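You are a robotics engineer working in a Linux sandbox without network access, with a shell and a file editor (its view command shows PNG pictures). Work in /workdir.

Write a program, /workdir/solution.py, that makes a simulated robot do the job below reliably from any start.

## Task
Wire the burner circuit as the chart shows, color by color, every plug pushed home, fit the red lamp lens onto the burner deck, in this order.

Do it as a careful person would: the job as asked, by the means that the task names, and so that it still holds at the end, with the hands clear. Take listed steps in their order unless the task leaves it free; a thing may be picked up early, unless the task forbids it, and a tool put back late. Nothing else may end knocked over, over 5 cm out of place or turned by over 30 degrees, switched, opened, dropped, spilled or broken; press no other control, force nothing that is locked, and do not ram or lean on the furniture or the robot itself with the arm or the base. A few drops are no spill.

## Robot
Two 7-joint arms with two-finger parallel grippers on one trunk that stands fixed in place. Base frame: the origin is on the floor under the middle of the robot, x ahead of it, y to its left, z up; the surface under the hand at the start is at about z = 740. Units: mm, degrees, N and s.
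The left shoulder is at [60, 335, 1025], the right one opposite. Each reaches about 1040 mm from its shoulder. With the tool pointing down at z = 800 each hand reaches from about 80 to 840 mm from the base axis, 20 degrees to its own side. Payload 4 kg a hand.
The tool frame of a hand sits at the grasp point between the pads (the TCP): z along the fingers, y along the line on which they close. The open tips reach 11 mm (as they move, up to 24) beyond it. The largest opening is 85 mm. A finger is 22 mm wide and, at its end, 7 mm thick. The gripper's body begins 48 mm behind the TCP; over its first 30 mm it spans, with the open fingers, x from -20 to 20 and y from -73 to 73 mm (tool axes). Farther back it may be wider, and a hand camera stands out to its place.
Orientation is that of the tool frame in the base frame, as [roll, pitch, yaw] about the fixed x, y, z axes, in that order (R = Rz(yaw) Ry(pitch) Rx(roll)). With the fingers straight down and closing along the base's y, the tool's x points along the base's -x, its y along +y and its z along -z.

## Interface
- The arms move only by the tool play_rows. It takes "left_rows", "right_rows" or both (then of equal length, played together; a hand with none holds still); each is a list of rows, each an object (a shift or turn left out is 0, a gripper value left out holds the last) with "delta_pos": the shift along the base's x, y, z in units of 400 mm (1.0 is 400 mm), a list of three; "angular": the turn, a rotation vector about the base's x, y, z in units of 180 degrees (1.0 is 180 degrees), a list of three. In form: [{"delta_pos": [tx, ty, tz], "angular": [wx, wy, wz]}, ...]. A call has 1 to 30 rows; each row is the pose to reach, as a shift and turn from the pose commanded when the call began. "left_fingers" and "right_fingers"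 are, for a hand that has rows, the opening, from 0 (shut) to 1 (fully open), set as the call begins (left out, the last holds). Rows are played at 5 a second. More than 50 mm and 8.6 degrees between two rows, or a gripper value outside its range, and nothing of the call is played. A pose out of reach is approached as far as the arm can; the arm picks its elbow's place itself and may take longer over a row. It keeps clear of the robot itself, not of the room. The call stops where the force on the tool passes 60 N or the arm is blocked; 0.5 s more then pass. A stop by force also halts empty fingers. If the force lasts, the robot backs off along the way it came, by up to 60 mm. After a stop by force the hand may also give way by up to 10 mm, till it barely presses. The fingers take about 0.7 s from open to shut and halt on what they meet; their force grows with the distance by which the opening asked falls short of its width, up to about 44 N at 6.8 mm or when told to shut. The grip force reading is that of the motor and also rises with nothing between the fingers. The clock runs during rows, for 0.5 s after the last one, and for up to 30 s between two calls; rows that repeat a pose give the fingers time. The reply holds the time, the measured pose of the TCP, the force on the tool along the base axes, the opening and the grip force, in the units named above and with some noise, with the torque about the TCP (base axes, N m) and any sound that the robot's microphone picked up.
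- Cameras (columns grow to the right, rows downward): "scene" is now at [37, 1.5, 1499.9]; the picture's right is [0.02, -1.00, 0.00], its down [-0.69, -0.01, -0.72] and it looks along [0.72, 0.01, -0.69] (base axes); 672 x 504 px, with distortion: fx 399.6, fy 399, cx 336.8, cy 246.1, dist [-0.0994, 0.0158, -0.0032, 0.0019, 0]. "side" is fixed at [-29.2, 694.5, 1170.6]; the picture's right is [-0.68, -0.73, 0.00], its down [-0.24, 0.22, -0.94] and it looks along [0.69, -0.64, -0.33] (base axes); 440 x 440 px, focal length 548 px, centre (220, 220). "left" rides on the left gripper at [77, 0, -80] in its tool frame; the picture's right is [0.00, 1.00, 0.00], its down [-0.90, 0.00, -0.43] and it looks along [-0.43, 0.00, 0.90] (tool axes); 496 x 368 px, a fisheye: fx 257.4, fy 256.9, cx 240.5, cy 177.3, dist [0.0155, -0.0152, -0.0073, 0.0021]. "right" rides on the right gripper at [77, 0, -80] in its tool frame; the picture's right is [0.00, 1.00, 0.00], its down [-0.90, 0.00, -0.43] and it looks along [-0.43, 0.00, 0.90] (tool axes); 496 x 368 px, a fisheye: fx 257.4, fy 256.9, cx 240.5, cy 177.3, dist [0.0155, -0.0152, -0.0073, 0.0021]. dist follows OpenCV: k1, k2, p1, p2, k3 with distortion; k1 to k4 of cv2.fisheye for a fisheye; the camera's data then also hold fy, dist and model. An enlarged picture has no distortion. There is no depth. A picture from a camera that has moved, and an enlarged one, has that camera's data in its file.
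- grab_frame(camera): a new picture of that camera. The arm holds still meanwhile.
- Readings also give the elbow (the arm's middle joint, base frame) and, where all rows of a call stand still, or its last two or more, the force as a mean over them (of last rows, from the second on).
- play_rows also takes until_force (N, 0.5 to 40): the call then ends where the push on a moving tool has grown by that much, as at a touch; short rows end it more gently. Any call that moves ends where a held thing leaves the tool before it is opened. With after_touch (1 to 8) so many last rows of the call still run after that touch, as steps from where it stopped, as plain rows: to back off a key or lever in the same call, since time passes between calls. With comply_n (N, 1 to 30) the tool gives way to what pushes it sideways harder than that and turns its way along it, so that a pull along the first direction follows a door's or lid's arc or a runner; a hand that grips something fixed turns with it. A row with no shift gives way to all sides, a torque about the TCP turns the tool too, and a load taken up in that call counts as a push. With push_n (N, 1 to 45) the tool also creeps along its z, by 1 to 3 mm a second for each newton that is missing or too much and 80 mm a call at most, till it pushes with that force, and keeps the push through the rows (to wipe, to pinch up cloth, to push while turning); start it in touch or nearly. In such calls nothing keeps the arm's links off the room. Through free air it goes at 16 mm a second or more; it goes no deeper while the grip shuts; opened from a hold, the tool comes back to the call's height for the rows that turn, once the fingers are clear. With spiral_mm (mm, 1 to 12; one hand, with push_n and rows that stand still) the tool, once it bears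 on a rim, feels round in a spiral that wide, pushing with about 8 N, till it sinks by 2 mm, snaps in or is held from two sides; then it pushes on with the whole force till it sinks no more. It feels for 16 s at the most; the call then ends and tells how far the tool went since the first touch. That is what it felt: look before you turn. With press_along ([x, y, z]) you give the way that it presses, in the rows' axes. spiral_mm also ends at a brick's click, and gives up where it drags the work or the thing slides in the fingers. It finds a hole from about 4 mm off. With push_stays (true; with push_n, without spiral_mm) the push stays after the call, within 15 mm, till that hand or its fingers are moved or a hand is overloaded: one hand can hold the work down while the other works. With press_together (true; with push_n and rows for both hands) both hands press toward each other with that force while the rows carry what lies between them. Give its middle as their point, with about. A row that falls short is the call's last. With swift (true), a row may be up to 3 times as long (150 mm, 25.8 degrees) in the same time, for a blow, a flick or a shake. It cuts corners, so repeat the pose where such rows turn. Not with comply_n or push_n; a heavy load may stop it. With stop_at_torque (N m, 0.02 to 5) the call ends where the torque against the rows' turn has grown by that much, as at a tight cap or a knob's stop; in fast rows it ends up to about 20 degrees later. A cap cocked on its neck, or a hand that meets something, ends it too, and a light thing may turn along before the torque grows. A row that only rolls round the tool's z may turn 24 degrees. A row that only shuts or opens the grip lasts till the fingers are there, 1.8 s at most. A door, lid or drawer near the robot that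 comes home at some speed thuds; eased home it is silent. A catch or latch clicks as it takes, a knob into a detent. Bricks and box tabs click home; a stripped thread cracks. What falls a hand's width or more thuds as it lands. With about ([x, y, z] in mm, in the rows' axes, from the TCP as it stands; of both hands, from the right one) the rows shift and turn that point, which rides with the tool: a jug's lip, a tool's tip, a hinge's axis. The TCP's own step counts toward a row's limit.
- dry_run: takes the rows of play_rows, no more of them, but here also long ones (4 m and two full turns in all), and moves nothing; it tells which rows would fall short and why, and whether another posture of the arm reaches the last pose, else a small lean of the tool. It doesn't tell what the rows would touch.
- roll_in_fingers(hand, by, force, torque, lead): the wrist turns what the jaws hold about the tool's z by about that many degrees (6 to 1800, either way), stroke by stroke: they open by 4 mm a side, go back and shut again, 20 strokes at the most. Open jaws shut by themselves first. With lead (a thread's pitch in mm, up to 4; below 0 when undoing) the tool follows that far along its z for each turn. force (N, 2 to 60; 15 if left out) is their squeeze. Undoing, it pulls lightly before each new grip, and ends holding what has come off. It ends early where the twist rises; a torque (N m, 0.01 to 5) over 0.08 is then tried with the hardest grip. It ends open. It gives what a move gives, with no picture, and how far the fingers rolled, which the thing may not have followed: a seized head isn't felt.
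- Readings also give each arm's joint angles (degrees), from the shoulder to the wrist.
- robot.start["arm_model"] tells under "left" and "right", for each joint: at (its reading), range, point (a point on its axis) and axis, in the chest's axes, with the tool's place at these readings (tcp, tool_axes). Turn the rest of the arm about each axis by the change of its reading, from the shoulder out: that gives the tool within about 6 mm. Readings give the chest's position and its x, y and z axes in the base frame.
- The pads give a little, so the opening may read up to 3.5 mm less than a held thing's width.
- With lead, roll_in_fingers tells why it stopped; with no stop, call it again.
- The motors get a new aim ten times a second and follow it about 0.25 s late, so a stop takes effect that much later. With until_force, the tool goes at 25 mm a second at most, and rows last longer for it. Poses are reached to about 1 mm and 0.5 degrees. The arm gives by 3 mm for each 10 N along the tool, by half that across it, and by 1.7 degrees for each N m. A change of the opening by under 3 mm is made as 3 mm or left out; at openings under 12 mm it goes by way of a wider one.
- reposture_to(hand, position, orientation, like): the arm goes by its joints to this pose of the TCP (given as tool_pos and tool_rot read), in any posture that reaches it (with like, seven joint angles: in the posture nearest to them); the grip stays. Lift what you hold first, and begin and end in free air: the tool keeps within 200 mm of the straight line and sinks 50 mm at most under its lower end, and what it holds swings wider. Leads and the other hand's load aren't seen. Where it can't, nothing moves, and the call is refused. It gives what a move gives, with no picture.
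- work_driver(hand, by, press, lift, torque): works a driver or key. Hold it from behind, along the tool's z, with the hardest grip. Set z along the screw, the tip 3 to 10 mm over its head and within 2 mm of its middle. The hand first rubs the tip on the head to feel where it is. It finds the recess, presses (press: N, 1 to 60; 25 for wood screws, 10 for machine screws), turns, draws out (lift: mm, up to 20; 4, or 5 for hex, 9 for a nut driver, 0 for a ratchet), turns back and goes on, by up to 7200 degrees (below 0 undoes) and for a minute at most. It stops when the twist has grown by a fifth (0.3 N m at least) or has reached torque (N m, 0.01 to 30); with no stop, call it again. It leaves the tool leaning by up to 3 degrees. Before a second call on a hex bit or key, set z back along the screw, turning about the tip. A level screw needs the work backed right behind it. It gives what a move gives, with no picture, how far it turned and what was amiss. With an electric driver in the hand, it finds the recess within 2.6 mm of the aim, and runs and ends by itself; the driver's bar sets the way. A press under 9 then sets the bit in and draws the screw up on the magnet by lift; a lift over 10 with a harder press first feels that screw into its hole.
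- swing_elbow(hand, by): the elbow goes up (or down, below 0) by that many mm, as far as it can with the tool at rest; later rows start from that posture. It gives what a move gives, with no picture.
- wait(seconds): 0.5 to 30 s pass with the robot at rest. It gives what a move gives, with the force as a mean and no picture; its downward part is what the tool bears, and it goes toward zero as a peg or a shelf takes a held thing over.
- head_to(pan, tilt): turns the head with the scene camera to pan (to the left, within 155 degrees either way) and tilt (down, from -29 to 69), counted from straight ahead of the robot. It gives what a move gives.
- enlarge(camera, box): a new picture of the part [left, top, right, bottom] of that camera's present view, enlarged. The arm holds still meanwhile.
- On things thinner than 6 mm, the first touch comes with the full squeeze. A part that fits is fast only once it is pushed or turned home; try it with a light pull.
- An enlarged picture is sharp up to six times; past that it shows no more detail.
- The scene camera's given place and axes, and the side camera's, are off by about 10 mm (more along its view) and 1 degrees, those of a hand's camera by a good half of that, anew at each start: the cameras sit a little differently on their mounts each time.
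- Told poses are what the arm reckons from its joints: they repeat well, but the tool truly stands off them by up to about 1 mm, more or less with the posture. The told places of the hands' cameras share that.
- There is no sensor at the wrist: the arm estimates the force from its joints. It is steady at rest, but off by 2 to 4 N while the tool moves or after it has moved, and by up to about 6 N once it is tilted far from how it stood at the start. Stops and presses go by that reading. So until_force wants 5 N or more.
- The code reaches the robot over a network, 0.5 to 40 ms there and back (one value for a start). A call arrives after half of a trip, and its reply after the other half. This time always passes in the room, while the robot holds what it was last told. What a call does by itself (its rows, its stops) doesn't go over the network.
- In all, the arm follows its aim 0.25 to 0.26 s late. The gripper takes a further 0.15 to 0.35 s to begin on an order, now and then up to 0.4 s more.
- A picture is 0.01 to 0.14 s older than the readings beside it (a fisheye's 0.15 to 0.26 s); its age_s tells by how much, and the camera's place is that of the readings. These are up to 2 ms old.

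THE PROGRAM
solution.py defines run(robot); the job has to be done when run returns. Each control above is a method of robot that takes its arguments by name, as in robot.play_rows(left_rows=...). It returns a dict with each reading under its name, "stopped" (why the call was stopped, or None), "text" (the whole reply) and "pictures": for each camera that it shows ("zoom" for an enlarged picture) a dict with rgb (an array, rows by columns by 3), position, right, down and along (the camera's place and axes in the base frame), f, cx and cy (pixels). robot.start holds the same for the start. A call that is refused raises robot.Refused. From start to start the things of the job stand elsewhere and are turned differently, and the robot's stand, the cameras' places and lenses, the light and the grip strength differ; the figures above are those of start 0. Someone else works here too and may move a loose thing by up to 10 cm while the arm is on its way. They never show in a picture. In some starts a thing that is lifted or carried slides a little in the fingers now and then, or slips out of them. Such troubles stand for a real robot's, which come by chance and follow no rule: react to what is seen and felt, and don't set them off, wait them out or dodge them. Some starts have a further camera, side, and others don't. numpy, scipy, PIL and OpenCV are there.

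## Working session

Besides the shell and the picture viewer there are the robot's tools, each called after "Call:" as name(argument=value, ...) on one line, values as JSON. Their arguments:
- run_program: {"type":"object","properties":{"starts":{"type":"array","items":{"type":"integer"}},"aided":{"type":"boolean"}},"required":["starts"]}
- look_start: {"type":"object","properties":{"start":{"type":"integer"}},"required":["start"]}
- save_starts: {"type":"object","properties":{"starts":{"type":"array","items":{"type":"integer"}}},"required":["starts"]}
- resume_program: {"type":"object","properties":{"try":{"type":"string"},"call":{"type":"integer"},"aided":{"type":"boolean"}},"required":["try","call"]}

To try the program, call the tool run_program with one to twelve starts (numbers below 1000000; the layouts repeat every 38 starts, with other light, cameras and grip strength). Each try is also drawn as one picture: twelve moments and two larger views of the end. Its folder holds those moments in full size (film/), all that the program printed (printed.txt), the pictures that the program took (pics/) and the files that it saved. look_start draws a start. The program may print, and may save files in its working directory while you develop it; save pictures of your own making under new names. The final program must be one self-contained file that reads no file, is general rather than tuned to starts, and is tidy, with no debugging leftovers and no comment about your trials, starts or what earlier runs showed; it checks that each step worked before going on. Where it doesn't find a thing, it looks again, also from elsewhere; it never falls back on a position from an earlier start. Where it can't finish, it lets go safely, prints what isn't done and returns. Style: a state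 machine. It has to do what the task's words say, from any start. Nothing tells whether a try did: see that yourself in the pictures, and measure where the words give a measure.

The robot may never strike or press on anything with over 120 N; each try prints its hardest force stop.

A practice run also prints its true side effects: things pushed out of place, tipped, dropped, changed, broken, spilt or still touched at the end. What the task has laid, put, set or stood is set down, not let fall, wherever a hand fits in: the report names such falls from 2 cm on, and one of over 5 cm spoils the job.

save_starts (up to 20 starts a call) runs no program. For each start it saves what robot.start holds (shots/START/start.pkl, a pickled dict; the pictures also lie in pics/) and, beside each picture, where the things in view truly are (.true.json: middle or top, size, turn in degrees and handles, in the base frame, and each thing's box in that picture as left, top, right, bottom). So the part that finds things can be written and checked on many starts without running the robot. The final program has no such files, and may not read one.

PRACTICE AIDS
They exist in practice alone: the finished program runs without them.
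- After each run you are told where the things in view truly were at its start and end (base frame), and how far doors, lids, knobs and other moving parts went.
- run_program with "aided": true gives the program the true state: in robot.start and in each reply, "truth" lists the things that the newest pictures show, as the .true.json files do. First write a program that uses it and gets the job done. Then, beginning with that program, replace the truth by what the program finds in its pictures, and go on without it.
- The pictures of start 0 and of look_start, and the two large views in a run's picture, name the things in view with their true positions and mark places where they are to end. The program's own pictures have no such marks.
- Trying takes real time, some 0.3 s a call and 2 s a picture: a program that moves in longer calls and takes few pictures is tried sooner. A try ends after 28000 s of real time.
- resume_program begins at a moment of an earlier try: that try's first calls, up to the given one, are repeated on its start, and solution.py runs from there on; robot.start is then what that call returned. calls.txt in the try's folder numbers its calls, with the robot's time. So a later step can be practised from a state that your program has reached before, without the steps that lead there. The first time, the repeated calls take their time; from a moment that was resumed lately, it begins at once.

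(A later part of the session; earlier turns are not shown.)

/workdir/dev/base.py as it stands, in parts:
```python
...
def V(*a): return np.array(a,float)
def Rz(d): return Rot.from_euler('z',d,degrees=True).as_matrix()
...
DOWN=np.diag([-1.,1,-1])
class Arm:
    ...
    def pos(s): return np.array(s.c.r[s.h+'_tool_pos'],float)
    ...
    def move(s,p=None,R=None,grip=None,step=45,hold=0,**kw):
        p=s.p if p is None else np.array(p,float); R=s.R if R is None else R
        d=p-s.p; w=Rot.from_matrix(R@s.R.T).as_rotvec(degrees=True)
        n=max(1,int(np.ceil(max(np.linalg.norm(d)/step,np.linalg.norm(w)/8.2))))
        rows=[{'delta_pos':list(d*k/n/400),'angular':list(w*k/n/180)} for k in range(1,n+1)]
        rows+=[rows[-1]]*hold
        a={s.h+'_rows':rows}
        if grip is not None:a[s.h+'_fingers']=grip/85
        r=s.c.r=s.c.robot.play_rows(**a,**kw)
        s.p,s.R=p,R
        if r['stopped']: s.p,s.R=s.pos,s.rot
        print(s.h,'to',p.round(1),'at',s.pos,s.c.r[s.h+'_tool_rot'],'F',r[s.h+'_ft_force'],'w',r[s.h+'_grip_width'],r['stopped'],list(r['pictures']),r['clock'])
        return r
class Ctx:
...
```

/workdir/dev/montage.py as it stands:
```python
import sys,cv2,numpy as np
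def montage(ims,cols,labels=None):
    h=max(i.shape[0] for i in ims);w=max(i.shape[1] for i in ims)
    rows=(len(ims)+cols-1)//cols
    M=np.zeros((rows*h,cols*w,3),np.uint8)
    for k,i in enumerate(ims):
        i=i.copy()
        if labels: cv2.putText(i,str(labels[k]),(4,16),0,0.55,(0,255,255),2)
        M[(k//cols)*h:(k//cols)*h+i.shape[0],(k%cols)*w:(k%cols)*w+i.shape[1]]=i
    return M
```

View /workdir/view/a.png

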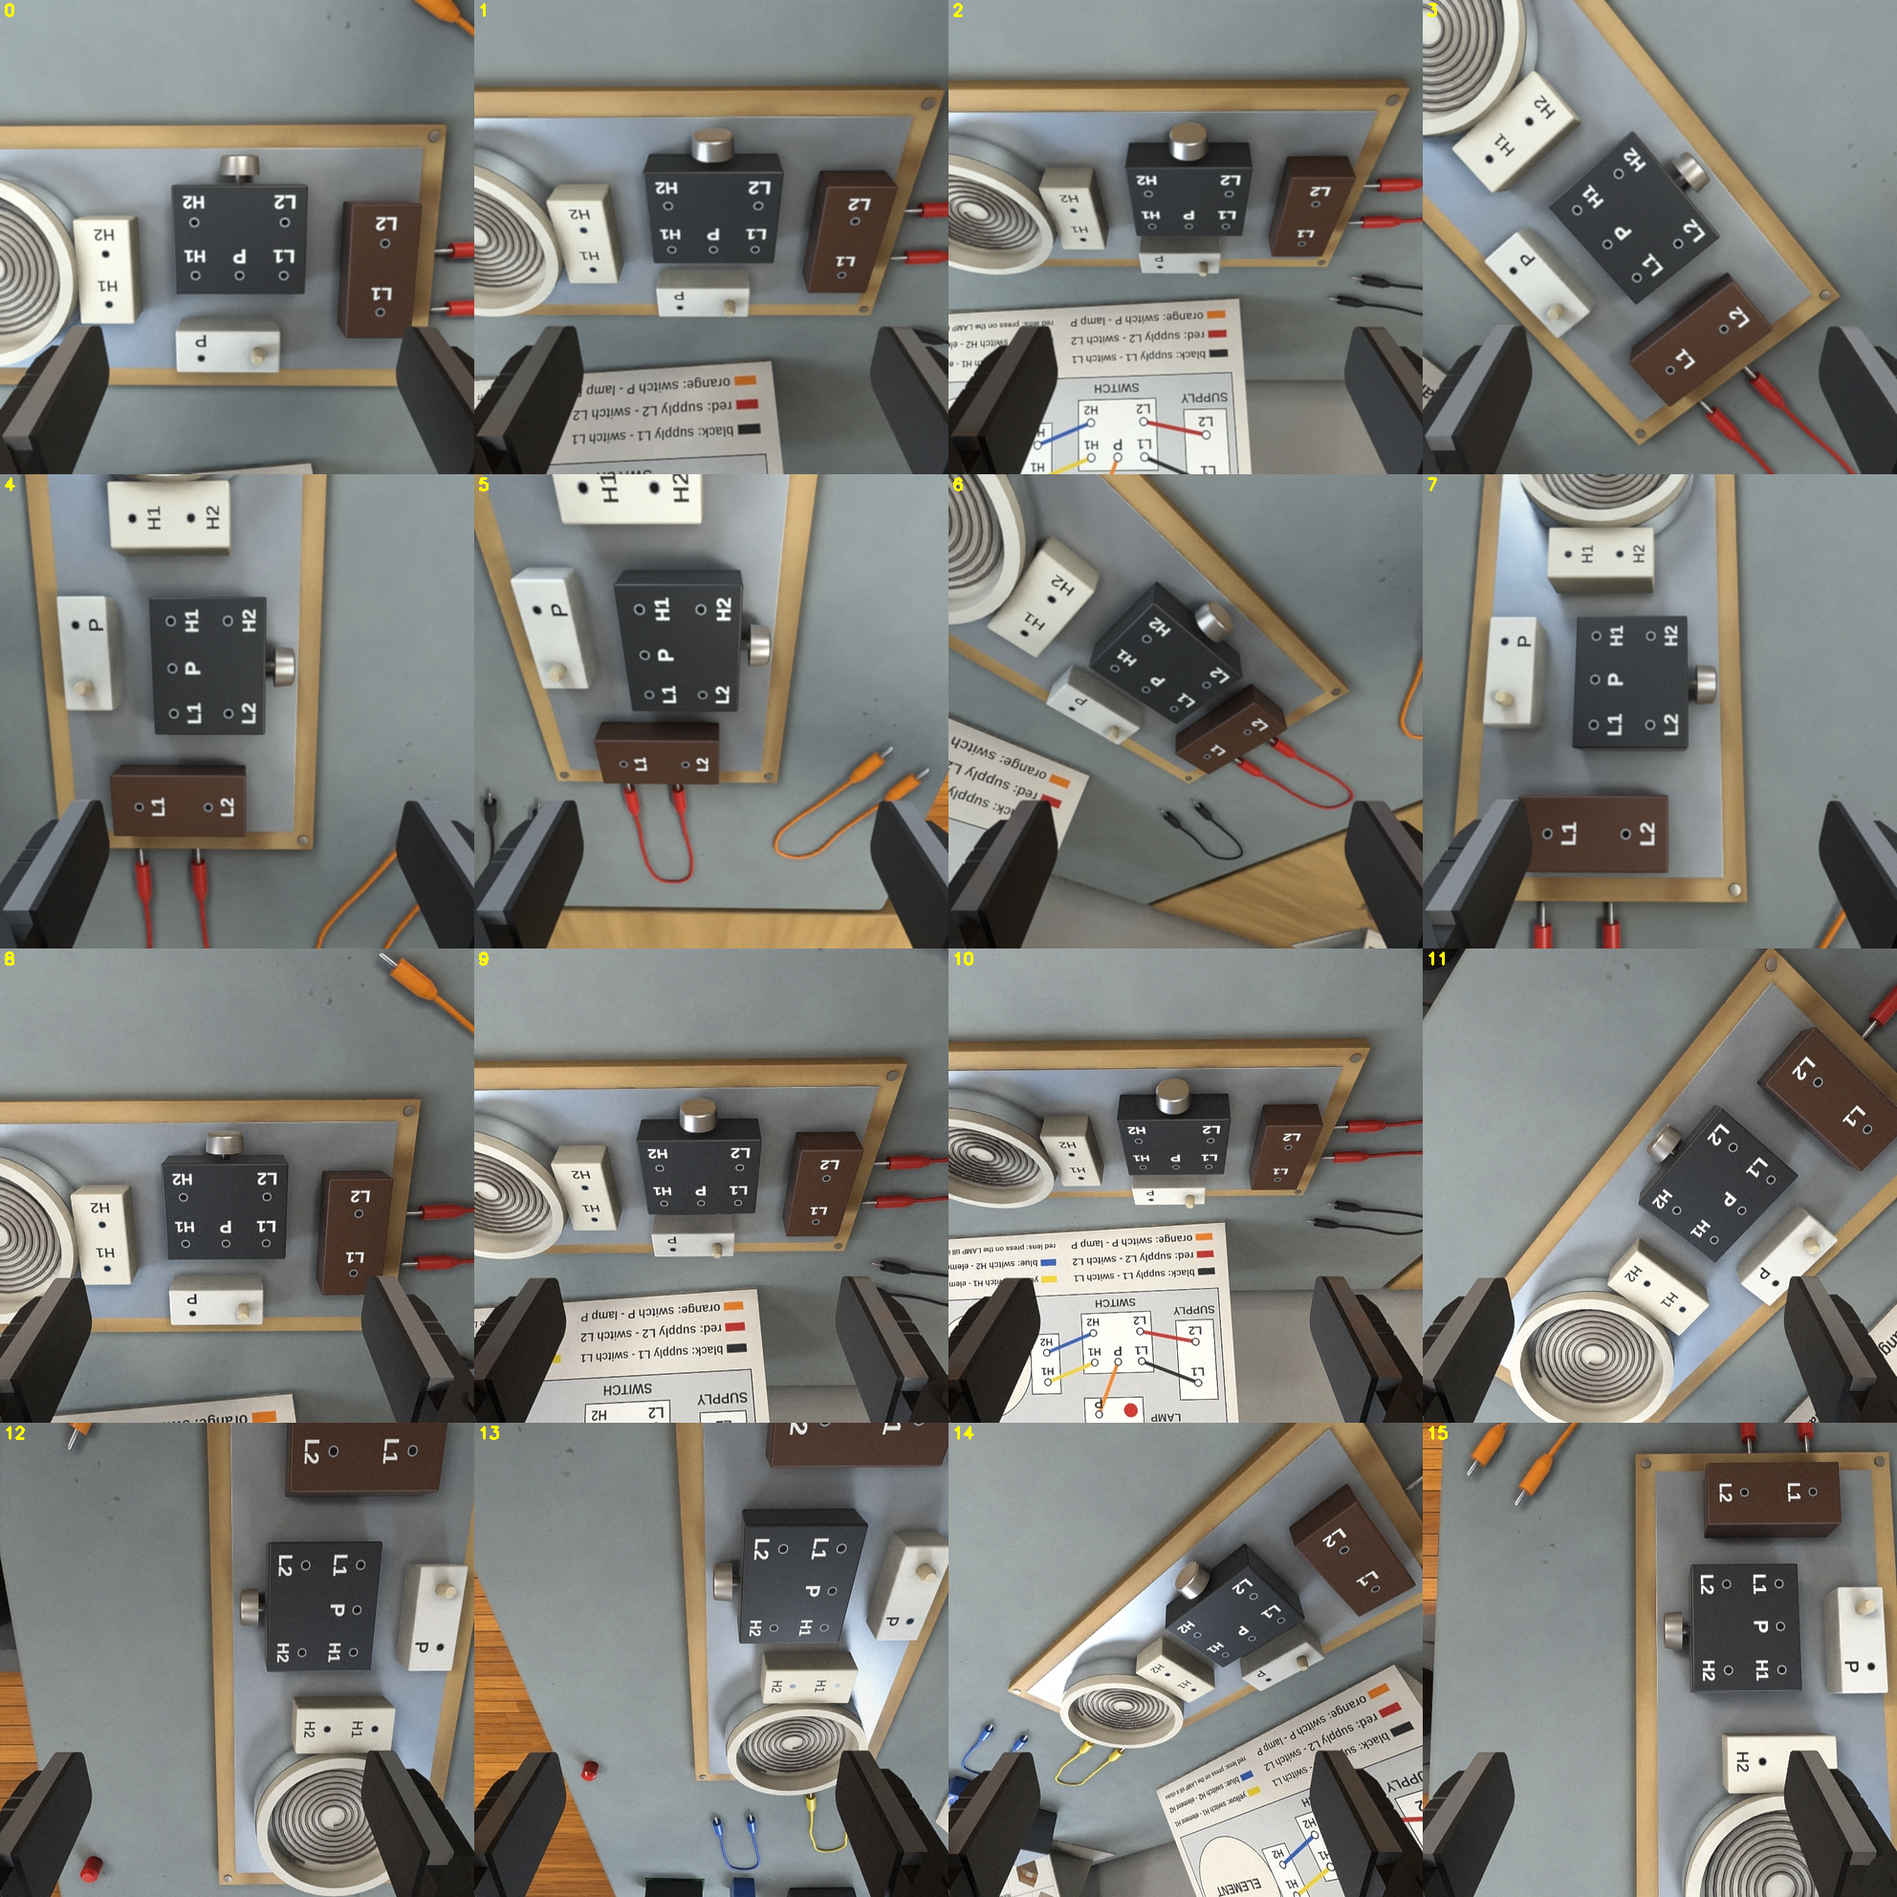

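```bash
cd /workdir; cat > dev/ba0.py <<'E'
import sys; sys.path.insert(0,'dev')
from base import *
from scipy.optimize import least_squares
o=pickle.load(open('runs/004_start0/cal.pkl','rb'))
def cam(p): return np.array(p['position']),np.array([p['right'],p['down'],p['along']]).T
def proj(p,X,d=np.zeros(6)):
    t,R=cam(p); t=t+R@d[:3]; R=R@Rot.from_rotvec(d[3:]).as_matrix()
    q=(X-t)@R
    return q[...,:2]/q[...,2:]*p['f']+[p['cx'],p['cy']]
def back(p,uv,z):
    t,R=cam(p); r=R@V((uv[0]-p['cx'])/p['f'],(uv[1]-p['cy'])/p['f'],1); return t+r*(z-t[2])/r[2]
names='sL1 sL2 wL1 wL2 wP wH1 wH2 lP eH1 eH2'.split()
uv=np.array([(387,317),(392,247),(289,280),(290,226),(244,280),(199,280),(197,226),(205,364),(111,310),(107,258)])/0.9738
X=np.array([back(o[0][3],u,785) for u in uv])
def refine(p,u,X,rad):
    g=cv2.cvtColor(p['rgb'],cv2.COLOR_RGB2GRAY).astype(np.float32)
    s=6
    # rectified patch
    n=int(rad*s)+5*s
    a=np.arange(-n,n+1)/s
    G=np.stack(list(np.meshgrid(a,a))+[np.zeros((len(a),len(a)))],-1)+X
    m=proj(p,G)-proj(p,X)+u
    P=cv2.remap(g,m[...,0].astype(np.float32),m[...,1].astype(np.float32),cv2.INTER_CUBIC)
    b=np.arange(-20,21)/s; r=np.hypot(*np.meshgrid(b,b))
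    T=cv2.GaussianBlur((r>2.1).astype(np.float32),(0,0),2)
    C=cv2.matchTemplate(P,T,cv2.TM_CCOEFF_NORMED,mask=(r<2.9).astype(np.float32))
    C=np.nan_to_num(C)
    _,v,_,(x,y)=cv2.minMaxLoc(C)
    return m[y+20,x+20],v
D={'left':np.zeros(6),'right':np.zeros(6)}
for it,rad in enumerate((9,6,3,1)):
    obs=[]
    for i,(h,_,_,p) in enumerate(o):
        for k in range(10):
            u=proj(p,X[k],D[h])
            if min(u)<15 or max(u)>480: continue
            u2,v=refine(p,u,X[k],rad)
            if v>.8: obs.append((i,k,u2))
    def res(x):
        Y=x[:30].reshape(10,3);d={'left':x[30:36],'right':x[36:42]}
        return np.concatenate([proj(o[i][3],Y[k],d[o[i][0]])-u for i,k,u in obs])
    s=least_squares(res,np.r_[X.ravel(),D['left'],D['right']],loss='cauchy',f_scale=1.5)
    X=s.x[:30].reshape(10,3);D={'left':s.x[30:36],'right':s.x[36:]}
    print(len(obs),np.median(abs(s.fun)),np.percentile(abs(s.fun),90))
for n,x in zip(names,X): print(n,(x-[648,-5,0]).round(2))
for h in D: print(h,D[h][:3].round(2),np.degrees(D[h][3:]).round(2))
r=s.fun.reshape(-1,2)
for i in range(16): print(i,np.median([r[j] for j,ob in enumerate(obs) if ob[0]==i],axis=0).round(2),sum(ob[0]==i for ob in obs))
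pickle.dump((X,D),open('dev/ba0.pkl','wb'))
E
python3 dev/ba0.py
```

```text
141 0.15633919123689566 0.5290904404856889
155 0.15165547727197293 0.470078837755233
155 0.13982244226897933 0.49269374822899015
155 0.1634899570608752 0.515431425832091
sL1 [ 25.02 147.26 778.96]
sL2 [-20.1  147.55 779.04]
wL1 [ -1.03  84.72 783.04]
wL2 [-34.35  84.94 783.04]
wP [ -1.2   57.28 782.99]
wH1 [ -1.42  29.85 782.99]
wH2 [-34.71  30.07 782.85]
lP [ 56.41  31.41 779.09]
eH1 [ 18.95 -27.22 778.73]
eH2 [-14.44 -26.94 778.81]
left [-2.12 -1.63  6.54] [-0.04 -0.83  0.4 ]
right [ 4.29 -2.07 -1.28] [ 0.54 -0.29  0.7 ]
0 [-0.14  0.01] 10
1 [ 0.53 -0.08] 10
2 [-0.03 -0.07] 10
3 [-0.17 -0.18] 10
4 [ 0.02 -0.  ] 10
5 [-0.63  0.01] 8
6 [-0.2   0.11] 10
7 [ 0.53 -0.  ] 10
8 [-0.01  0.03] 10
9 [0.19 0.01] 10
10 [ 0.03 -0.17] 10
11 [0.   0.03] 10
12 [-0.26 -0.03] 10
13 [1.33 0.35] 8
14 [-0.13 -0.15] 10
15 [-0.28 -0.24] 9
```

```bash
cd /workdir; cat > dev/meas.py <<'E'
import sys; sys.path.insert(0,'dev')
from base import *
import json
X,D=pickle.load(open('dev/ba0.pkl','rb'))
def load(f):
    p=json.load(open(f+'.json'));p['rgb']=cv2.imread(f+'.png')[:,:,::-1].copy();return p
def cam(p): return np.array(p['position']),np.array([p['right'],p['down'],p['along']]).T
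def proj(p,X,d=np.zeros(6)):
    t,R=cam(p); t=t+R@d[:3]; R=R@Rot.from_rotvec(d[3:]).as_matrix()
    q=(X-t)@R
    return q[...,:2]/q[...,2:]*p['f']+[p['cx'],p['cy']]
def ortho(p,d,x0,x1,y0,y1,z,s,grid=10):
    xs=np.arange(x1,x0,-1/s);ys=np.arange(y1,y0,-1/s)
    G=np.stack([*np.meshgrid(xs,ys,indexing='ij'),np.full((len(xs),len(ys)),z)],-1)
    m=proj(p,G,d).astype(np.float32)
    I=cv2.remap(p['rgb'],m[...,0],m[...,1],cv2.INTER_CUBIC)[:,:,::-1].copy()
    for x in range(int(x0)//grid*grid,int(x1)+1,grid):
        r=int((x1-x)*s);cv2.line(I,(0,r),(12,r),(0,255,255));cv2.putText(I,str(x),(12,r+4),0,.35,(0,255,255))
    for y in range(int(y0)//grid*grid,int(y1)+1,grid):
        r=int((y1-y)*s);cv2.line(I,(r,0),(r,12),(0,255,255));cv2.putText(I,str(y),(r-10,22),0,.35,(0,255,255))
    return I
if __name__=='__main__':
    from montage import montage
    o=pickle.load(open('runs/004_start0/cal.pkl','rb'))
    a=ortho(load('runs/003_start0/pics/019_zoom'),D['left'],620,700,180,260,745.5,10)
    b=ortho(o[0][3],D['left'],540,740,-60,200,779,3,20)
    c=ortho(load('runs/003_start0/pics/022_zoom'),D['right'],410,470,-220,-150,756,10)
    d=ortho(o[4][3],D['left'],670,740,10,90,779,10)
    cv2.imwrite('view/a.png',montage([a,b,c,d],2))
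E
python3 dev/meas.py
```

```text
(no output)
```

View /workdir/view/a.png

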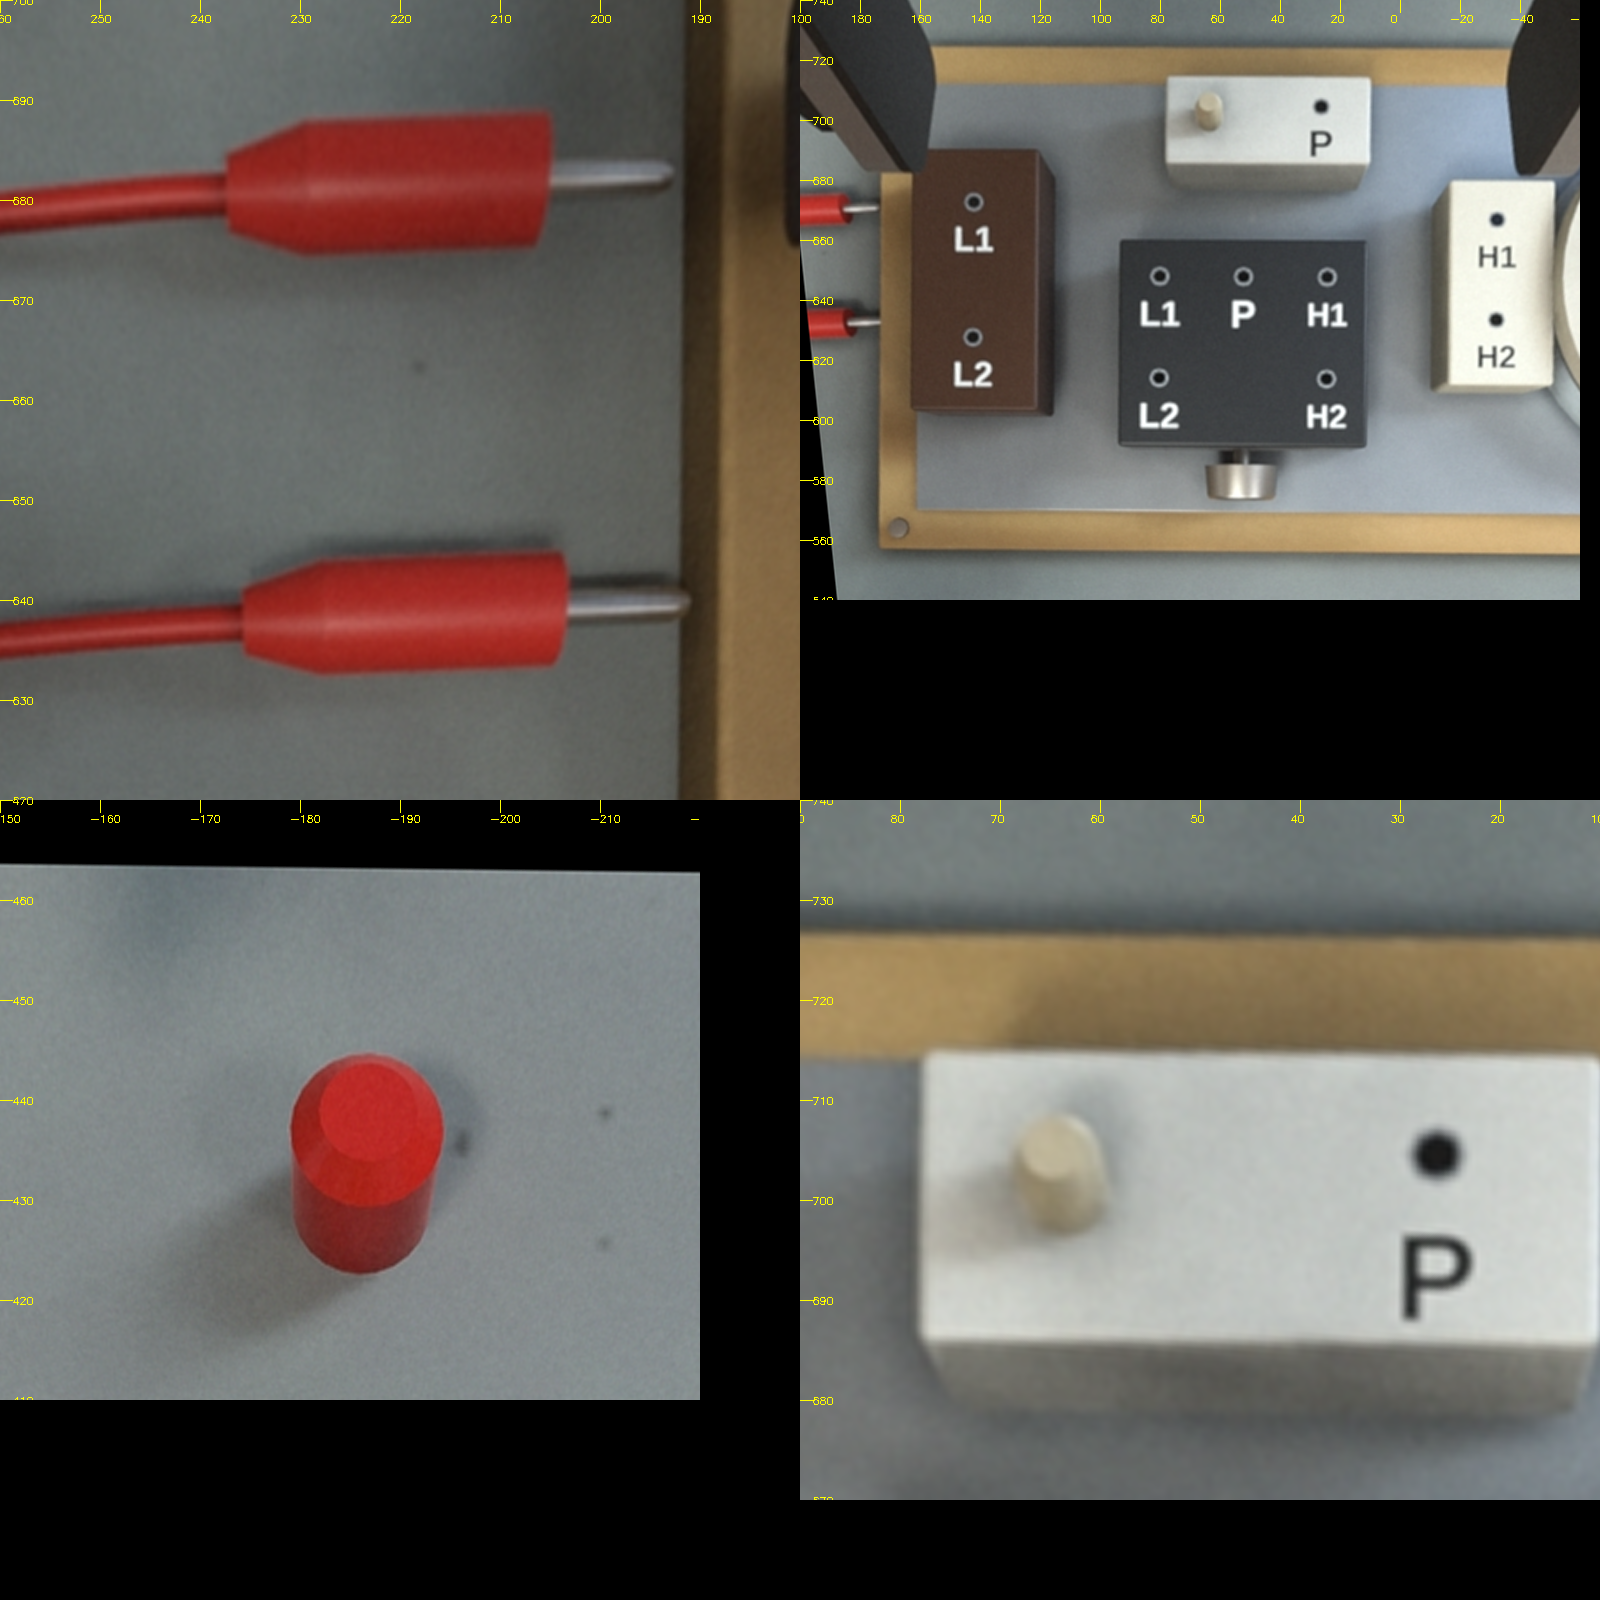

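```bash
cd /workdir; python3 - <<'E'
s=open('dev/base.py').read()
s=s.replace("if r['stopped']: s.p,s.R=s.pos,s.rot","""ex={k:v for k,v in r.items() if k not in s.c.robot.start and 'allow' not in k}
        if ex: print('   EXTRA',ex)
        if r['stopped'] or np.linalg.norm(s.pos-p)>5 or ex: s.p,s.R=s.pos,s.rot""")
s=s.replace("list(r['pictures']),r['clock'])","r[s.h+'_joint angles'],r['clock'])")
s+='''
def graspR(a,u,al):
    a=np.array(a,float);a/=np.linalg.norm(a);u=np.array(u,float);u=u-a*(a@u);u/=np.linalg.norm(u)
    c,s=np.cos(np.radians(al)),np.sin(np.radians(al))
    z=c*a-s*u;x=s*a+c*u
    return np.array([x,np.cross(z,x),z]).T
'''
open('dev/base.py','w').write(s)
E
cat dev/base.py > solution.py; cat >> solution.py <<'E'
def run(robot):
    c=Ctx(robot);A=c.L
    c.R.move([400,-330,1100])
    A.move([460,60,850],Rz(90)@DOWN,grip=11)
    for g in (11,26):
      for al in (90,60,45,30):
        R=graspR([0,-1,0],[0,0,1],al)
        h=11*np.cos(np.radians(al))+24*np.sin(np.radians(al))
        A.move([460,20,740+h+25],R,grip=g,hold=2)
        A.move([460,20,740+h+5],R,hold=2)
        r=A.move([460,20,740+h-8],R,step=1,until_force=5)
        r=robot.wait(seconds=1);c.r=r
        print('>>>',g,al,A.pos[2]-740,h,r['left_ft_force'],r['left_tool_rot'])
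        if g==11 and al in(45,90):
            robot.enlarge(camera='scene',box=[200,260,400,410])
        A.move([460,20,740+h+25],R)
    A.move([460,0,900],Rz(90)@DOWN,grip=11,hold=2)
    robot.enlarge(camera='scene',box=[220,180,460,360])
    A.move([460,0,1100],graspR([0,-1,0],[0,0,1],0),grip=11,hold=2)
    robot.grab_frame(camera='scene')
    A.move([460,0,1100],graspR([0,-1,0],[1,0,1],0),grip=11,hold=2)
    robot.grab_frame(camera='scene')
    A.move([460,0,1100],graspR([0,-1,0],[1,0,1],0),grip=26,hold=4)
    robot.grab_frame(camera='scene')
    A.move([460,0,1100],graspR([0,-1,0],[-1,0,1],0),grip=11,hold=4)
    robot.grab_frame(camera='scene')
    robot.enlarge(camera='scene',box=[160,130,400,310])
    A.move([460,0,1100],graspR([0,-1,0],[-1,0,1],0),grip=26,hold=4)
    robot.enlarge(camera='scene',box=[160,130,400,310])
E
```

```text
(no output)
```

Call:
run_program(starts=[0], aided=true)

```text
start 0: the program ran to its end; ended at 76 s after 57 calls; force stops 0; side effects: none; picture: runs/005_start0/film.png
truly, at the start (base frame, mm): black wire middle [826.0, 325.0, 743.0]; black bullet plug middle [778.0, 247.0, 745.0], turned 157.0 degrees; black bullet plug middle [820.0, 234.0, 745.0], turned -13.0 degrees; red wire middle [657.0, 303.0, 743.0]; red bullet plug middle [639.0, 214.0, 745.0], turned 179.0 degrees; red bullet plug middle [683.0, 216.0, 745.0], turned 12.0 degrees; orange wire middle [504.0, 259.0, 743.0]; orange bullet plug middle [437.0, 197.0, 745.0], turned -26.0 degrees; orange bullet plug middle [474.0, 173.0, 745.0], turned -30.0 degrees; yellow wire middle [729.0, -335.0, 743.0]; yellow bullet plug middle [690.0, -252.0, 745.0], turned 15.0 degrees; yellow bullet plug middle [733.0, -243.0, 745.0], turned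 15.0 degrees; blue wire middle [611.0, -397.0, 743.0]; blue bullet plug middle [578.0, -312.0, 745.0], turned 171.0 degrees; blue bullet plug middle [621.0, -307.0, 745.0], turned 19.0 degrees; burner deck middle [648.0, -5.0, 764.0], turned -90.0 degrees
truly, at the end (base frame, mm): black wire middle [826.0, 325.0, 743.0]; black bullet plug middle [778.0, 247.0, 745.0], turned 157.0 degrees; black bullet plug middle [820.0, 234.0, 745.0], turned -13.0 degrees; red wire middle [657.0, 303.0, 743.0]; red bullet plug middle [639.0, 214.0, 745.0], turned 179.0 degrees; red bullet plug middle [683.0, 216.0, 745.0], turned 12.0 degrees; orange wire middle [504.0, 259.0, 743.0]; orange bullet plug middle [437.0, 197.0, 745.0], turned -26.0 degrees; orange bullet plug middle [474.0, 173.0, 745.0], turned -30.0 degrees; yellow wire middle [729.0, -335.0, 743.0]; yellow bullet plug middle [690.0, -252.0, 745.0], turned 15.0 degrees; yellow bullet plug middle [733.0, -243.0, 745.0], turned 15.0 degrees; blue wire middle [611.0, -397.0, 743.0]; blue bullet plug middle [578.0, -312.0, 745.0], turned 171.0 degrees; blue bullet plug middle [621.0, -307.0, 745.0], turned 19.0 degrees; burner deck middle [648.0, -5.0, 764.0], turned -90.0 degrees
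-1.95, -1.29], 'right_mean force': [1.0, 1.74, -1.38]}
left to [460.   20.  766.5] at [460.1  20.1 766.4] [179.9, -60.1, -89.9] F [1.1, -1.8, -1.1] w 25.9 None [-32.2, 84.6, -60.3, 111.6, 11.4, 9.1, 90.0] 56.8
   EXTRA {'stopped in row 9 (left hand)': "the force on the tool changed by as much as was asked; the commanded pose now lies on the row's line, as far along as the tool got"}
left to [460.   20.  753.5] at [460.   20.1 761.9] [179.9, -60.1, -89.8] F [2.4, -1.6, 0.1] w 25.9 stopped in row 9 (left hand): the force on the tool changed by as much as was asked; the commanded pose now lies on the row's line, as far along as the tool got [-32.2, 85.2, -60.1, 111.4, 11.7, 9.0, 90.2] 59.0
>>> 26 30 21.899999999999977 21.526279441628823 [2.2, -1.8, -0.4] [179.9, -60.1, -89.9]
left to [460.   20.  786.5] at [458.8  20.2 786.6] [179.9, -60.0, -89.9] F [1.0, -1.3, -0.7] w 25.9 None [-32.5, 81.9, -61.5, 112.7, 10.5, 9.5, 88.3] 61.2
   EXTRA {'left_mean force': [-0.02, -0.39, -0.97], 'right_mean force': [1.8, 2.17, -0.96]}
left to [460.   0. 900.] at [ 4.600e+02 -2.000e-01  9.001e+02] [-179.7, -0.2, -89.9] F [0.4, -0.2, -1.5] w 10.8 None [27.5, 37.4, -20.0, 84.0, 13.9, 60.7, 39.4] 63.7
   EXTRA {'left_mean force': [0.52, -2.7, 0.64], 'right_mean force': [1.33, 1.39, -1.47]}
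left to [ 460.    0. 1100.] at [ 4.6000e+02 -1.0000e-01  1.0996e+03] [-146.4, -89.8, -123.6] F [0.0, -2.7, 0.9] w 10.8 None [-41.0, 74.3, -86.5, 113.0, -36.7, 21.4, 115.3] 66.8
   EXTRA {'left_mean force': [0.8, -3.38, -0.07], 'right_mean force': [1.32, 1.25, -1.71]}
left to [ 460.    0. 1100.] at [ 459.8   -0.  1100.4] [90.0, -44.9, -0.1] F [0.9, -3.6, 0.1] w 10.8 None [-40.3, 67.2, -78.8, 113.0, -54.7, 28.9, 85.6] 68.9
   EXTRA {'left_mean force': [0.56, -3.17, 0.73], 'right_mean force': [1.33, 1.24, -1.74]}
left to [ 460.    0. 1100.] at [ 4.5960e+02 -1.0000e-01  1.0993e+03] [90.0, -44.9, -0.1] F [0.6, -3.1, 0.8] w 25.9 None [-40.3, 67.4, -78.8, 113.0, -54.6, 28.8, 85.8] 70.5
   EXTRA {'left_mean force': [1.4, -2.64, 0.13], 'right_mean force': [1.82, 0.76, -1.72]}
left to [ 460.    0. 1100.] at [4.6020e+02 4.0000e-01 1.1001e+03] [-89.7, -44.9, 179.7] F [1.4, -2.7, 0.1] w 10.8 None [-40.9, 79.9, -91.8, 112.9, -17.7, 18.2, 143.1] 74.0
   EXTRA {'left_mean force': [1.44, -2.77, 0.14], 'right_mean force': [1.85, 0.73, -1.71]}
left to [ 460.    0. 1100.] at [4.6020e+02 4.0000e-01 1.1001e+03] [-89.7, -44.9, 179.7] F [1.4, -2.8, 0.2] w 25.9 None [-40.9, 79.9, -91.8, 112.9, -17.7, 18.2, 143.1] 75.5
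```

```bash
cd /workdir; d=$(ls -d runs/*|tail -1); cat $d/printed.txt | cut -c1-260; ls $d/pics
```

```text
right to [ 400. -330. 1100.] at [ 399.3 -329.1 1100. ] [179.9, 0.2, 180.0] F [0.5, 1.0, -2.5] w 85.1 None [-50.4, 8.3, -57.6, 91.6, 7.0, 83.7, 172.4] 1.5
left to [460.  60. 850.] at [459.7  60.2 850. ] [-179.8, 0.1, -89.7] F [0.6, -1.0, -1.5] w 10.8 None [27.8, 36.3, -9.5, 95.3, 7.7, 49.1, 49.1] 4.2
   EXTRA {'left_mean force': [-0.1, -0.27, -1.37], 'right_mean force': [0.21, 0.95, -2.77]}
left to [460.  20. 789.] at [459.4  20.2 788.7] [-179.8, 0.1, -89.9] F [-0.5, -0.2, -0.8] w 10.8 None [32.5, 44.3, -8.5, 93.1, 8.9, 43.1, 44.7] 5.5
   EXTRA {'left_mean force': [-0.24, -0.93, -0.56], 'right_mean force': [0.17, 1.01, -2.69]}
left to [460.  20. 769.] at [460.1  20.  769.2] [179.8, 0.0, -89.8] F [-0.5, -0.9, -0.1] w 10.8 None [32.3, 46.5, -8.5, 93.2, 9.1, 41.2, 44.8] 6.7
   EXTRA {'stopped in row 9 (left hand)': "the force on the tool changed by as much as was asked; the commanded pose now lies on the row's line, as far along as the tool got"}
left to [460.  20. 756.] at [459.9  19.9 764.2] [179.8, 0.0, -89.8] F [-1.6, -1.1, 1.2] w 10.8 stopped in row 9 (left hand): the force on the tool changed by as much as was asked; the commanded pose now lies on the row's line, as far along as the tool got [32.
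>>> 11 90 24.200000000000045 24.0 [-0.7, -1.4, 0.1] [179.8, 0.0, -90.3]
left to [460.  20. 789.] at [460.1  19.9 789.4] [-179.7, 0.0, -90.3] F [0.3, -1.4, 1.3] w 10.8 None [32.3, 44.3, -8.8, 93.1, 9.3, 43.2, 44.9] 11.2
   EXTRA {'left_mean force': [1.48, -1.05, 1.09], 'right_mean force': [0.14, 0.66, -2.91]}
left to [460.   20.  791.3] at [460.3  20.  791.1] [-179.5, -29.9, -90.4] F [2.4, -1.3, 1.1] w 10.8 None [-3.5, 49.3, -37.6, 109.2, -0.9, 16.5, 70.8] 12.9
   EXTRA {'left_mean force': [-0.43, -0.14, -0.25], 'right_mean force': [0.21, 0.95, -3.01]}
left to [460.   20.  771.3] at [459.8  19.8 771.6] [179.8, -29.9, -90.1] F [-0.7, -0.1, -0.1] w 10.8 None [-3.0, 51.9, -36.8, 109.1, -0.2, 14.8, 71.2] 14.0
   EXTRA {'stopped in row 8 (left hand)': "the force on the tool changed by as much as was asked; the commanded pose now lies on the row's line, as far along as the tool got"}
left to [460.   20.  758.3] at [460.3  19.8 766.6] [179.8, -29.9, -90.1] F [1.2, 0.4, 2.4] w 10.8 stopped in row 8 (left hand): the force on the tool changed by as much as was asked; the commanded pose now lies on the row's line, as far along as the tool got [
>>> 11 60 26.600000000000023 26.284609690826528 [1.4, 0.3, 2.1] [179.9, -29.9, -90.1]
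left to [460.   20.  791.3] at [459.8  20.7 791.5] [-180.0, -30.4, -89.6] F [1.8, 0.0, -2.0] w 10.8 None [-4.3, 49.6, -38.2, 109.4, -0.7, 16.4, 70.4] 18.2
   EXTRA {'left_mean force': [0.78, -1.13, -1.21], 'right_mean force': [0.64, 0.77, -3.33]}
left to [460.   20.  789.7] at [459.9  20.2 790.1] [-179.6, -45.3, -90.0] F [0.0, -0.9, -1.6] w 10.8 None [-20.8, 63.7, -52.4, 113.2, 2.5, 9.0, 81.1] 19.5
   EXTRA {'left_mean force': [0.57, -0.05, -0.03], 'right_mean force': [0.57, 0.81, -3.31]}
left to [460.   20.  769.7] at [459.5  20.2 769. ] [179.7, -45.0, -89.9] F [0.5, -0.2, 0.2] w 10.8 None [-20.0, 66.3, -51.0, 112.3, 3.6, 8.3, 81.8] 20.6
   EXTRA {'stopped in row 8 (left hand)': "the force on the tool changed by as much as was asked; the commanded pose now lies on the row's line, as far along as the tool got"}
left to [460.   20.  756.7] at [460.2  20.2 765.2] [179.7, -45.0, -89.9] F [1.2, -0.1, 1.4] w 10.8 stopped in row 8 (left hand): the force on the tool changed by as much as was asked; the commanded pose now lies on the row's line, as far along as the tool got 
>>> 11 45 25.200000000000045 24.748737341529164 [1.3, -0.1, 0.8] [179.7, -45.0, -89.9]
left to [460.   20.  789.7] at [459.8  19.8 789.5] [-180.0, -45.0, -90.0] F [0.0, -0.8, -1.0] w 10.8 None [-20.5, 63.6, -52.3, 112.7, 3.0, 9.7, 80.5] 25.0
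   EXTRA {'left_mean force': [2.51, -0.3, -0.21], 'right_mean force': [-0.08, 0.75, -3.19]}
left to [460.   20.  786.5] at [459.5  19.9 786.5] [179.6, -59.9, -89.3] F [2.6, -0.6, 0.0] w 10.8 None [-32.3, 81.7, -61.3, 112.8, 8.7, 9.1, 89.7] 26.3
   EXTRA {'left_mean force': [-0.62, -0.25, -1.43], 'right_mean force': [-0.32, 0.76, -3.23]}
left to [460.   20.  766.5] at [460.3  19.2 766.1] [-179.4, -59.9, -90.6] F [-0.4, 0.2, -1.1] w 10.8 None [-32.0, 84.3, -60.2, 111.6, 10.4, 8.9, 91.1] 27.4
   EXTRA {'stopped in row 8 (left hand)': "the force on the tool changed by as much as was asked; the commanded pose now lies on the row's line, as far along as the tool got"}
left to [460.   20.  753.5] at [460.8  20.1 762.1] [-179.5, -59.9, -90.6] F [1.1, 0.0, 1.2] w 10.8 stopped in row 8 (left hand): the force on the tool changed by as much as was asked; the commanded pose now lies on the row's line, as far along as the tool got 
>>> 11 30 22.100000000000023 21.526279441628823 [1.0, -0.4, 0.7] [-179.4, -59.9, -90.6]
left to [460.   20.  786.5] at [458.8  20.2 786.2] [179.4, -60.3, -89.6] F [0.1, -1.6, -0.8] w 10.8 None [-32.6, 82.3, -61.6, 112.5, 9.5, 9.9, 89.5] 31.7
   EXTRA {'left_mean force': [1.09, 0.97, -1.11], 'right_mean force': [-0.09, 1.25, -3.06]}
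left to [460.  20. 789.] at [459.5  19.4 788.7] [179.8, -0.3, -89.7] F [1.0, 0.9, -1.8] w 25.9 None [31.5, 44.5, -9.8, 92.9, 9.6, 43.4, 44.2] 34.2
   EXTRA {'left_mean force': [1.48, -0.12, -0.68], 'right_mean force': [-0.04, 1.24, -3.04]}
left to [460.  20. 769.] at [460.3  20.3 769.3] [-179.8, -0.1, -90.2] F [1.4, -1.1, -0.8] w 25.9 None [31.8, 46.4, -9.3, 93.6, 10.4, 40.7, 44.0] 35.3
   EXTRA {'stopped in row 9 (left hand)': "the force on the tool changed by as much as was asked; the commanded pose now lies on the row's line, as far along as the tool got"}
left to [460.  20. 756.] at [460.   20.  763.7] [-179.9, -0.1, -90.2] F [0.2, -0.7, 1.3] w 25.9 stopped in row 9 (left hand): the force on the tool changed by as much as was asked; the commanded pose now lies on the row's line, as far along as the tool got [31
>>> 26 90 23.700000000000045 24.0 [0.2, -0.7, 0.9] [-179.8, -0.1, -90.2]
left to [460.  20. 789.] at [459.8  20.1 789.5] [179.8, 0.1, -89.9] F [1.2, 0.1, -0.3] w 25.9 None [31.5, 44.5, -9.9, 92.7, 9.9, 43.8, 44.0] 39.9
   EXTRA {'left_mean force': [1.2, -0.77, -0.49], 'right_mean force': [-0.36, 0.9, -2.26]}
left to [460.   20.  791.3] at [459.9  20.7 791.2] [179.9, -29.9, -89.8] F [1.3, -0.4, -0.6] w 25.9 None [-3.8, 49.5, -38.0, 109.0, 0.1, 17.0, 69.5] 41.6
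   EXTRA {'left_mean force': [-0.01, -0.59, -0.94], 'right_mean force': [-0.26, 0.98, -2.15]}
left to [460.   20.  771.3] at [460.3  19.5 771.4] [179.9, -29.9, -89.9] F [0.1, -0.7, -0.5] w 25.9 None [-3.1, 52.0, -37.0, 109.1, 0.9, 14.6, 69.9] 42.7
   EXTRA {'stopped in row 10 (left hand)': "the force on the tool changed by as much as was asked; the commanded pose now lies on the row's line, as far along as the tool got"}
left to [460.   20.  758.3] at [459.9  19.5 766.2] [179.8, -29.9, -89.8] F [-0.5, -1.0, -0.6] w 25.9 stopped in row 10 (left hand): the force on the tool changed by as much as was asked; the commanded pose now lies on the row's line, as far along as the tool g
>>> 26 60 26.200000000000045 26.284609690826528 [-0.1, -1.3, -1.2] [179.9, -29.9, -89.8]
left to [460.   20.  791.3] at [460.3  19.9 791.1] [-179.6, -29.9, -90.6] F [2.3, -0.9, -0.1] w 25.9 None [-3.8, 49.5, -38.1, 109.1, 0.8, 16.8, 69.4] 47.5
   EXTRA {'left_mean force': [1.64, -1.35, -1.33], 'right_mean force': [0.4, 1.46, -2.16]}
left to [460.   20.  789.7] at [459.5  20.3 790.2] [-179.4, -45.1, -90.6] F [2.0, -0.9, -1.4] w 25.9 None [-20.7, 63.6, -52.5, 113.0, 3.7, 9.5, 80.2] 48.8
   EXTRA {'left_mean force': [2.12, -0.77, -0.58], 'right_mean force': [0.34, 1.53, -2.04]}
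left to [460.   20.  769.7] at [460.3  19.9 769.4] [179.9, -45.1, -90.1] F [2.2, -0.4, -0.3] w 25.9 None [-20.1, 66.4, -51.2, 112.2, 4.7, 8.4, 80.9] 49.9
   EXTRA {'stopped in row 8 (left hand)': "the force on the tool changed by as much as was asked; the commanded pose now lies on the row's line, as far along as the tool got"}
left to [460.   20.  756.7] at [460.3  20.1 764.6] [179.8, -45.1, -90.0] F [0.9, -0.6, 0.1] w 25.9 stopped in row 8 (left hand): the force on the tool changed by as much as was asked; the commanded pose now lies on the row's line, as far along as the tool got 
>>> 26 45 24.600000000000023 24.748737341529164 [0.9, -1.0, -0.5] [179.9, -45.1, -90.1]
left to [460.   20.  789.7] at [459.7  19.5 789.9] [179.9, -44.6, -89.7] F [0.8, -1.3, 1.6] w 25.9 None [-20.2, 63.2, -52.1, 112.8, 3.8, 9.6, 79.0] 54.4
   EXTRA {'left_mean force': [1.59, -1.7, -0.06], 'right_mean force': [0.76, 1.78, -1.38]}
left to [460.   20.  786.5] at [460.   19.7 786.6] [179.9, -59.6, -89.9] F [1.3, -1.9, 0.3] w 25.9 None [-32.0, 81.3, -61.3, 112.6, 9.8, 9.5, 88.5] 55.7
   EXTRA {'left_mean force': [1.21, -1.95, -1.29], 'right_mean force': [1.0, 1.74, -1.38]}
left to [460.   20.  766.5] at [460.1  20.1 766.4] [179.9, -60.1, -89.9] F [1.1, -1.8, -1.1] w 25.9 None [-32.2, 84.6, -60.3, 111.6, 11.4, 9.1, 90.0] 56.8
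   EXTRA {'stopped in row 9 (left hand)': "the force on the tool changed by as much as was asked; the commanded pose now lies on the row's line, as far along as the tool got"}
left to [460.   20.  753.5] at [460.   20.1 761.9] [179.9, -60.1, -89.8] F [2.4, -1.6, 0.1] w 25.9 stopped in row 9 (left hand): the force on the tool changed by as much as was asked; the commanded pose now lies on the row's line, as far along as the tool got 
>>> 26 30 21.899999999999977 21.526279441628823 [2.2, -1.8, -0.4] [179.9, -60.1, -89.9]
left to [460.   20.  786.5] at [458.8  20.2 786.6] [179.9, -60.0, -89.9] F [1.0, -1.3, -0.7] w 25.9 None [-32.5, 81.9, -61.5, 112.7, 10.5, 9.5, 88.3] 61.2
   EXTRA {'left_mean force': [-0.02, -0.39, -0.97], 'right_mean force': [1.8, 2.17, -0.96]}
left to [460.   0. 900.] at [ 4.600e+02 -2.000e-01  9.001e+02] [-179.7, -0.2, -89.9] F [0.4, -0.2, -1.5] w 10.8 None [27.5, 37.4, -20.0, 84.0, 13.9, 60.7, 39.4] 63.7
   EXTRA {'left_mean force': [0.52, -2.7, 0.64], 'right_mean force': [1.33, 1.39, -1.47]}
left to [ 460.    0. 1100.] at [ 4.6000e+02 -1.0000e-01  1.0996e+03] [-146.4, -89.8, -123.6] F [0.0, -2.7, 0.9] w 10.8 None [-41.0, 74.3, -86.5, 113.0, -36.7, 21.4, 115.3] 66.8
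   EXTRA {'left_mean force': [0.8, -3.38, -0.07], 'right_mean force': [1.32, 1.25, -1.71]}
left to [ 460.    0. 1100.] at [ 459.8   -0.  1100.4] [90.0, -44.9, -0.1] F [0.9, -3.6, 0.1] w 10.8 None [-40.3, 67.2, -78.8, 113.0, -54.7, 28.9, 85.6] 68.9
   EXTRA {'left_mean force': [0.56, -3.17, 0.73], 'right_mean force': [1.33, 1.24, -1.74]}
left to [ 460.    0. 1100.] at [ 4.5960e+02 -1.0000e-01  1.0993e+03] [90.0, -44.9, -0.1] F [0.6, -3.1, 0.8] w 25.9 None [-40.3, 67.4, -78.8, 113.0, -54.6, 28.8, 85.8] 70.5
   EXTRA {'left_mean force': [1.4, -2.64, 0.13], 'right_mean force': [1.82, 0.76, -1.72]}
left to [ 460.    0. 1100.] at [4.6020e+02 4.0000e-01 1.1001e+03] [-89.7, -44.9, 179.7] F [1.4, -2.7, 0.1] w 10.8 None [-40.9, 79.9, -91.8, 112.9, -17.7, 18.2, 143.1] 74.0
   EXTRA {'left_mean force': [1.44, -2.77, 0.14], 'right_mean force': [1.85, 0.73, -1.71]}
left to [ 460.    0. 1100.] at [4.6020e+02 4.0000e-01 1.1001e+03] [-89.7, -44.9, 179.7] F [1.4, -2.8, 0.2] w 25.9 None [-40.9, 79.9, -91.8, 112.9, -17.7, 18.2, 143.1] 75.5
000_left.json
000_left.png
000_right.json
000_right.png
000_scene.json
000_scene.png
000_side.json
000_side.png
008_zoom.json
008_zoom.png
022_zoom.json
022_zoom.png
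056_zoom.json
056_zoom.png
059_scene.json
059_scene.png
061_scene.json
061_scene.png
063_scene.json
063_scene.png
065_scene.json
065_scene.png
066_zoom.json
066_zoom.png
068_zoom.json
068_zoom.png
```

```bash
cd /workdir; python3 - <<'E'
import sys; sys.path.insert(0,'dev')
from montage import *
n=['022_zoom','056_zoom','061_scene','065_scene','066_zoom','068_zoom']
ims=[cv2.imread(f'runs/005_start0/pics/{k}.png') for k in n]
cv2.imwrite('view/a.png',montage(ims,3,n))
E
```

```text
(no output)
```

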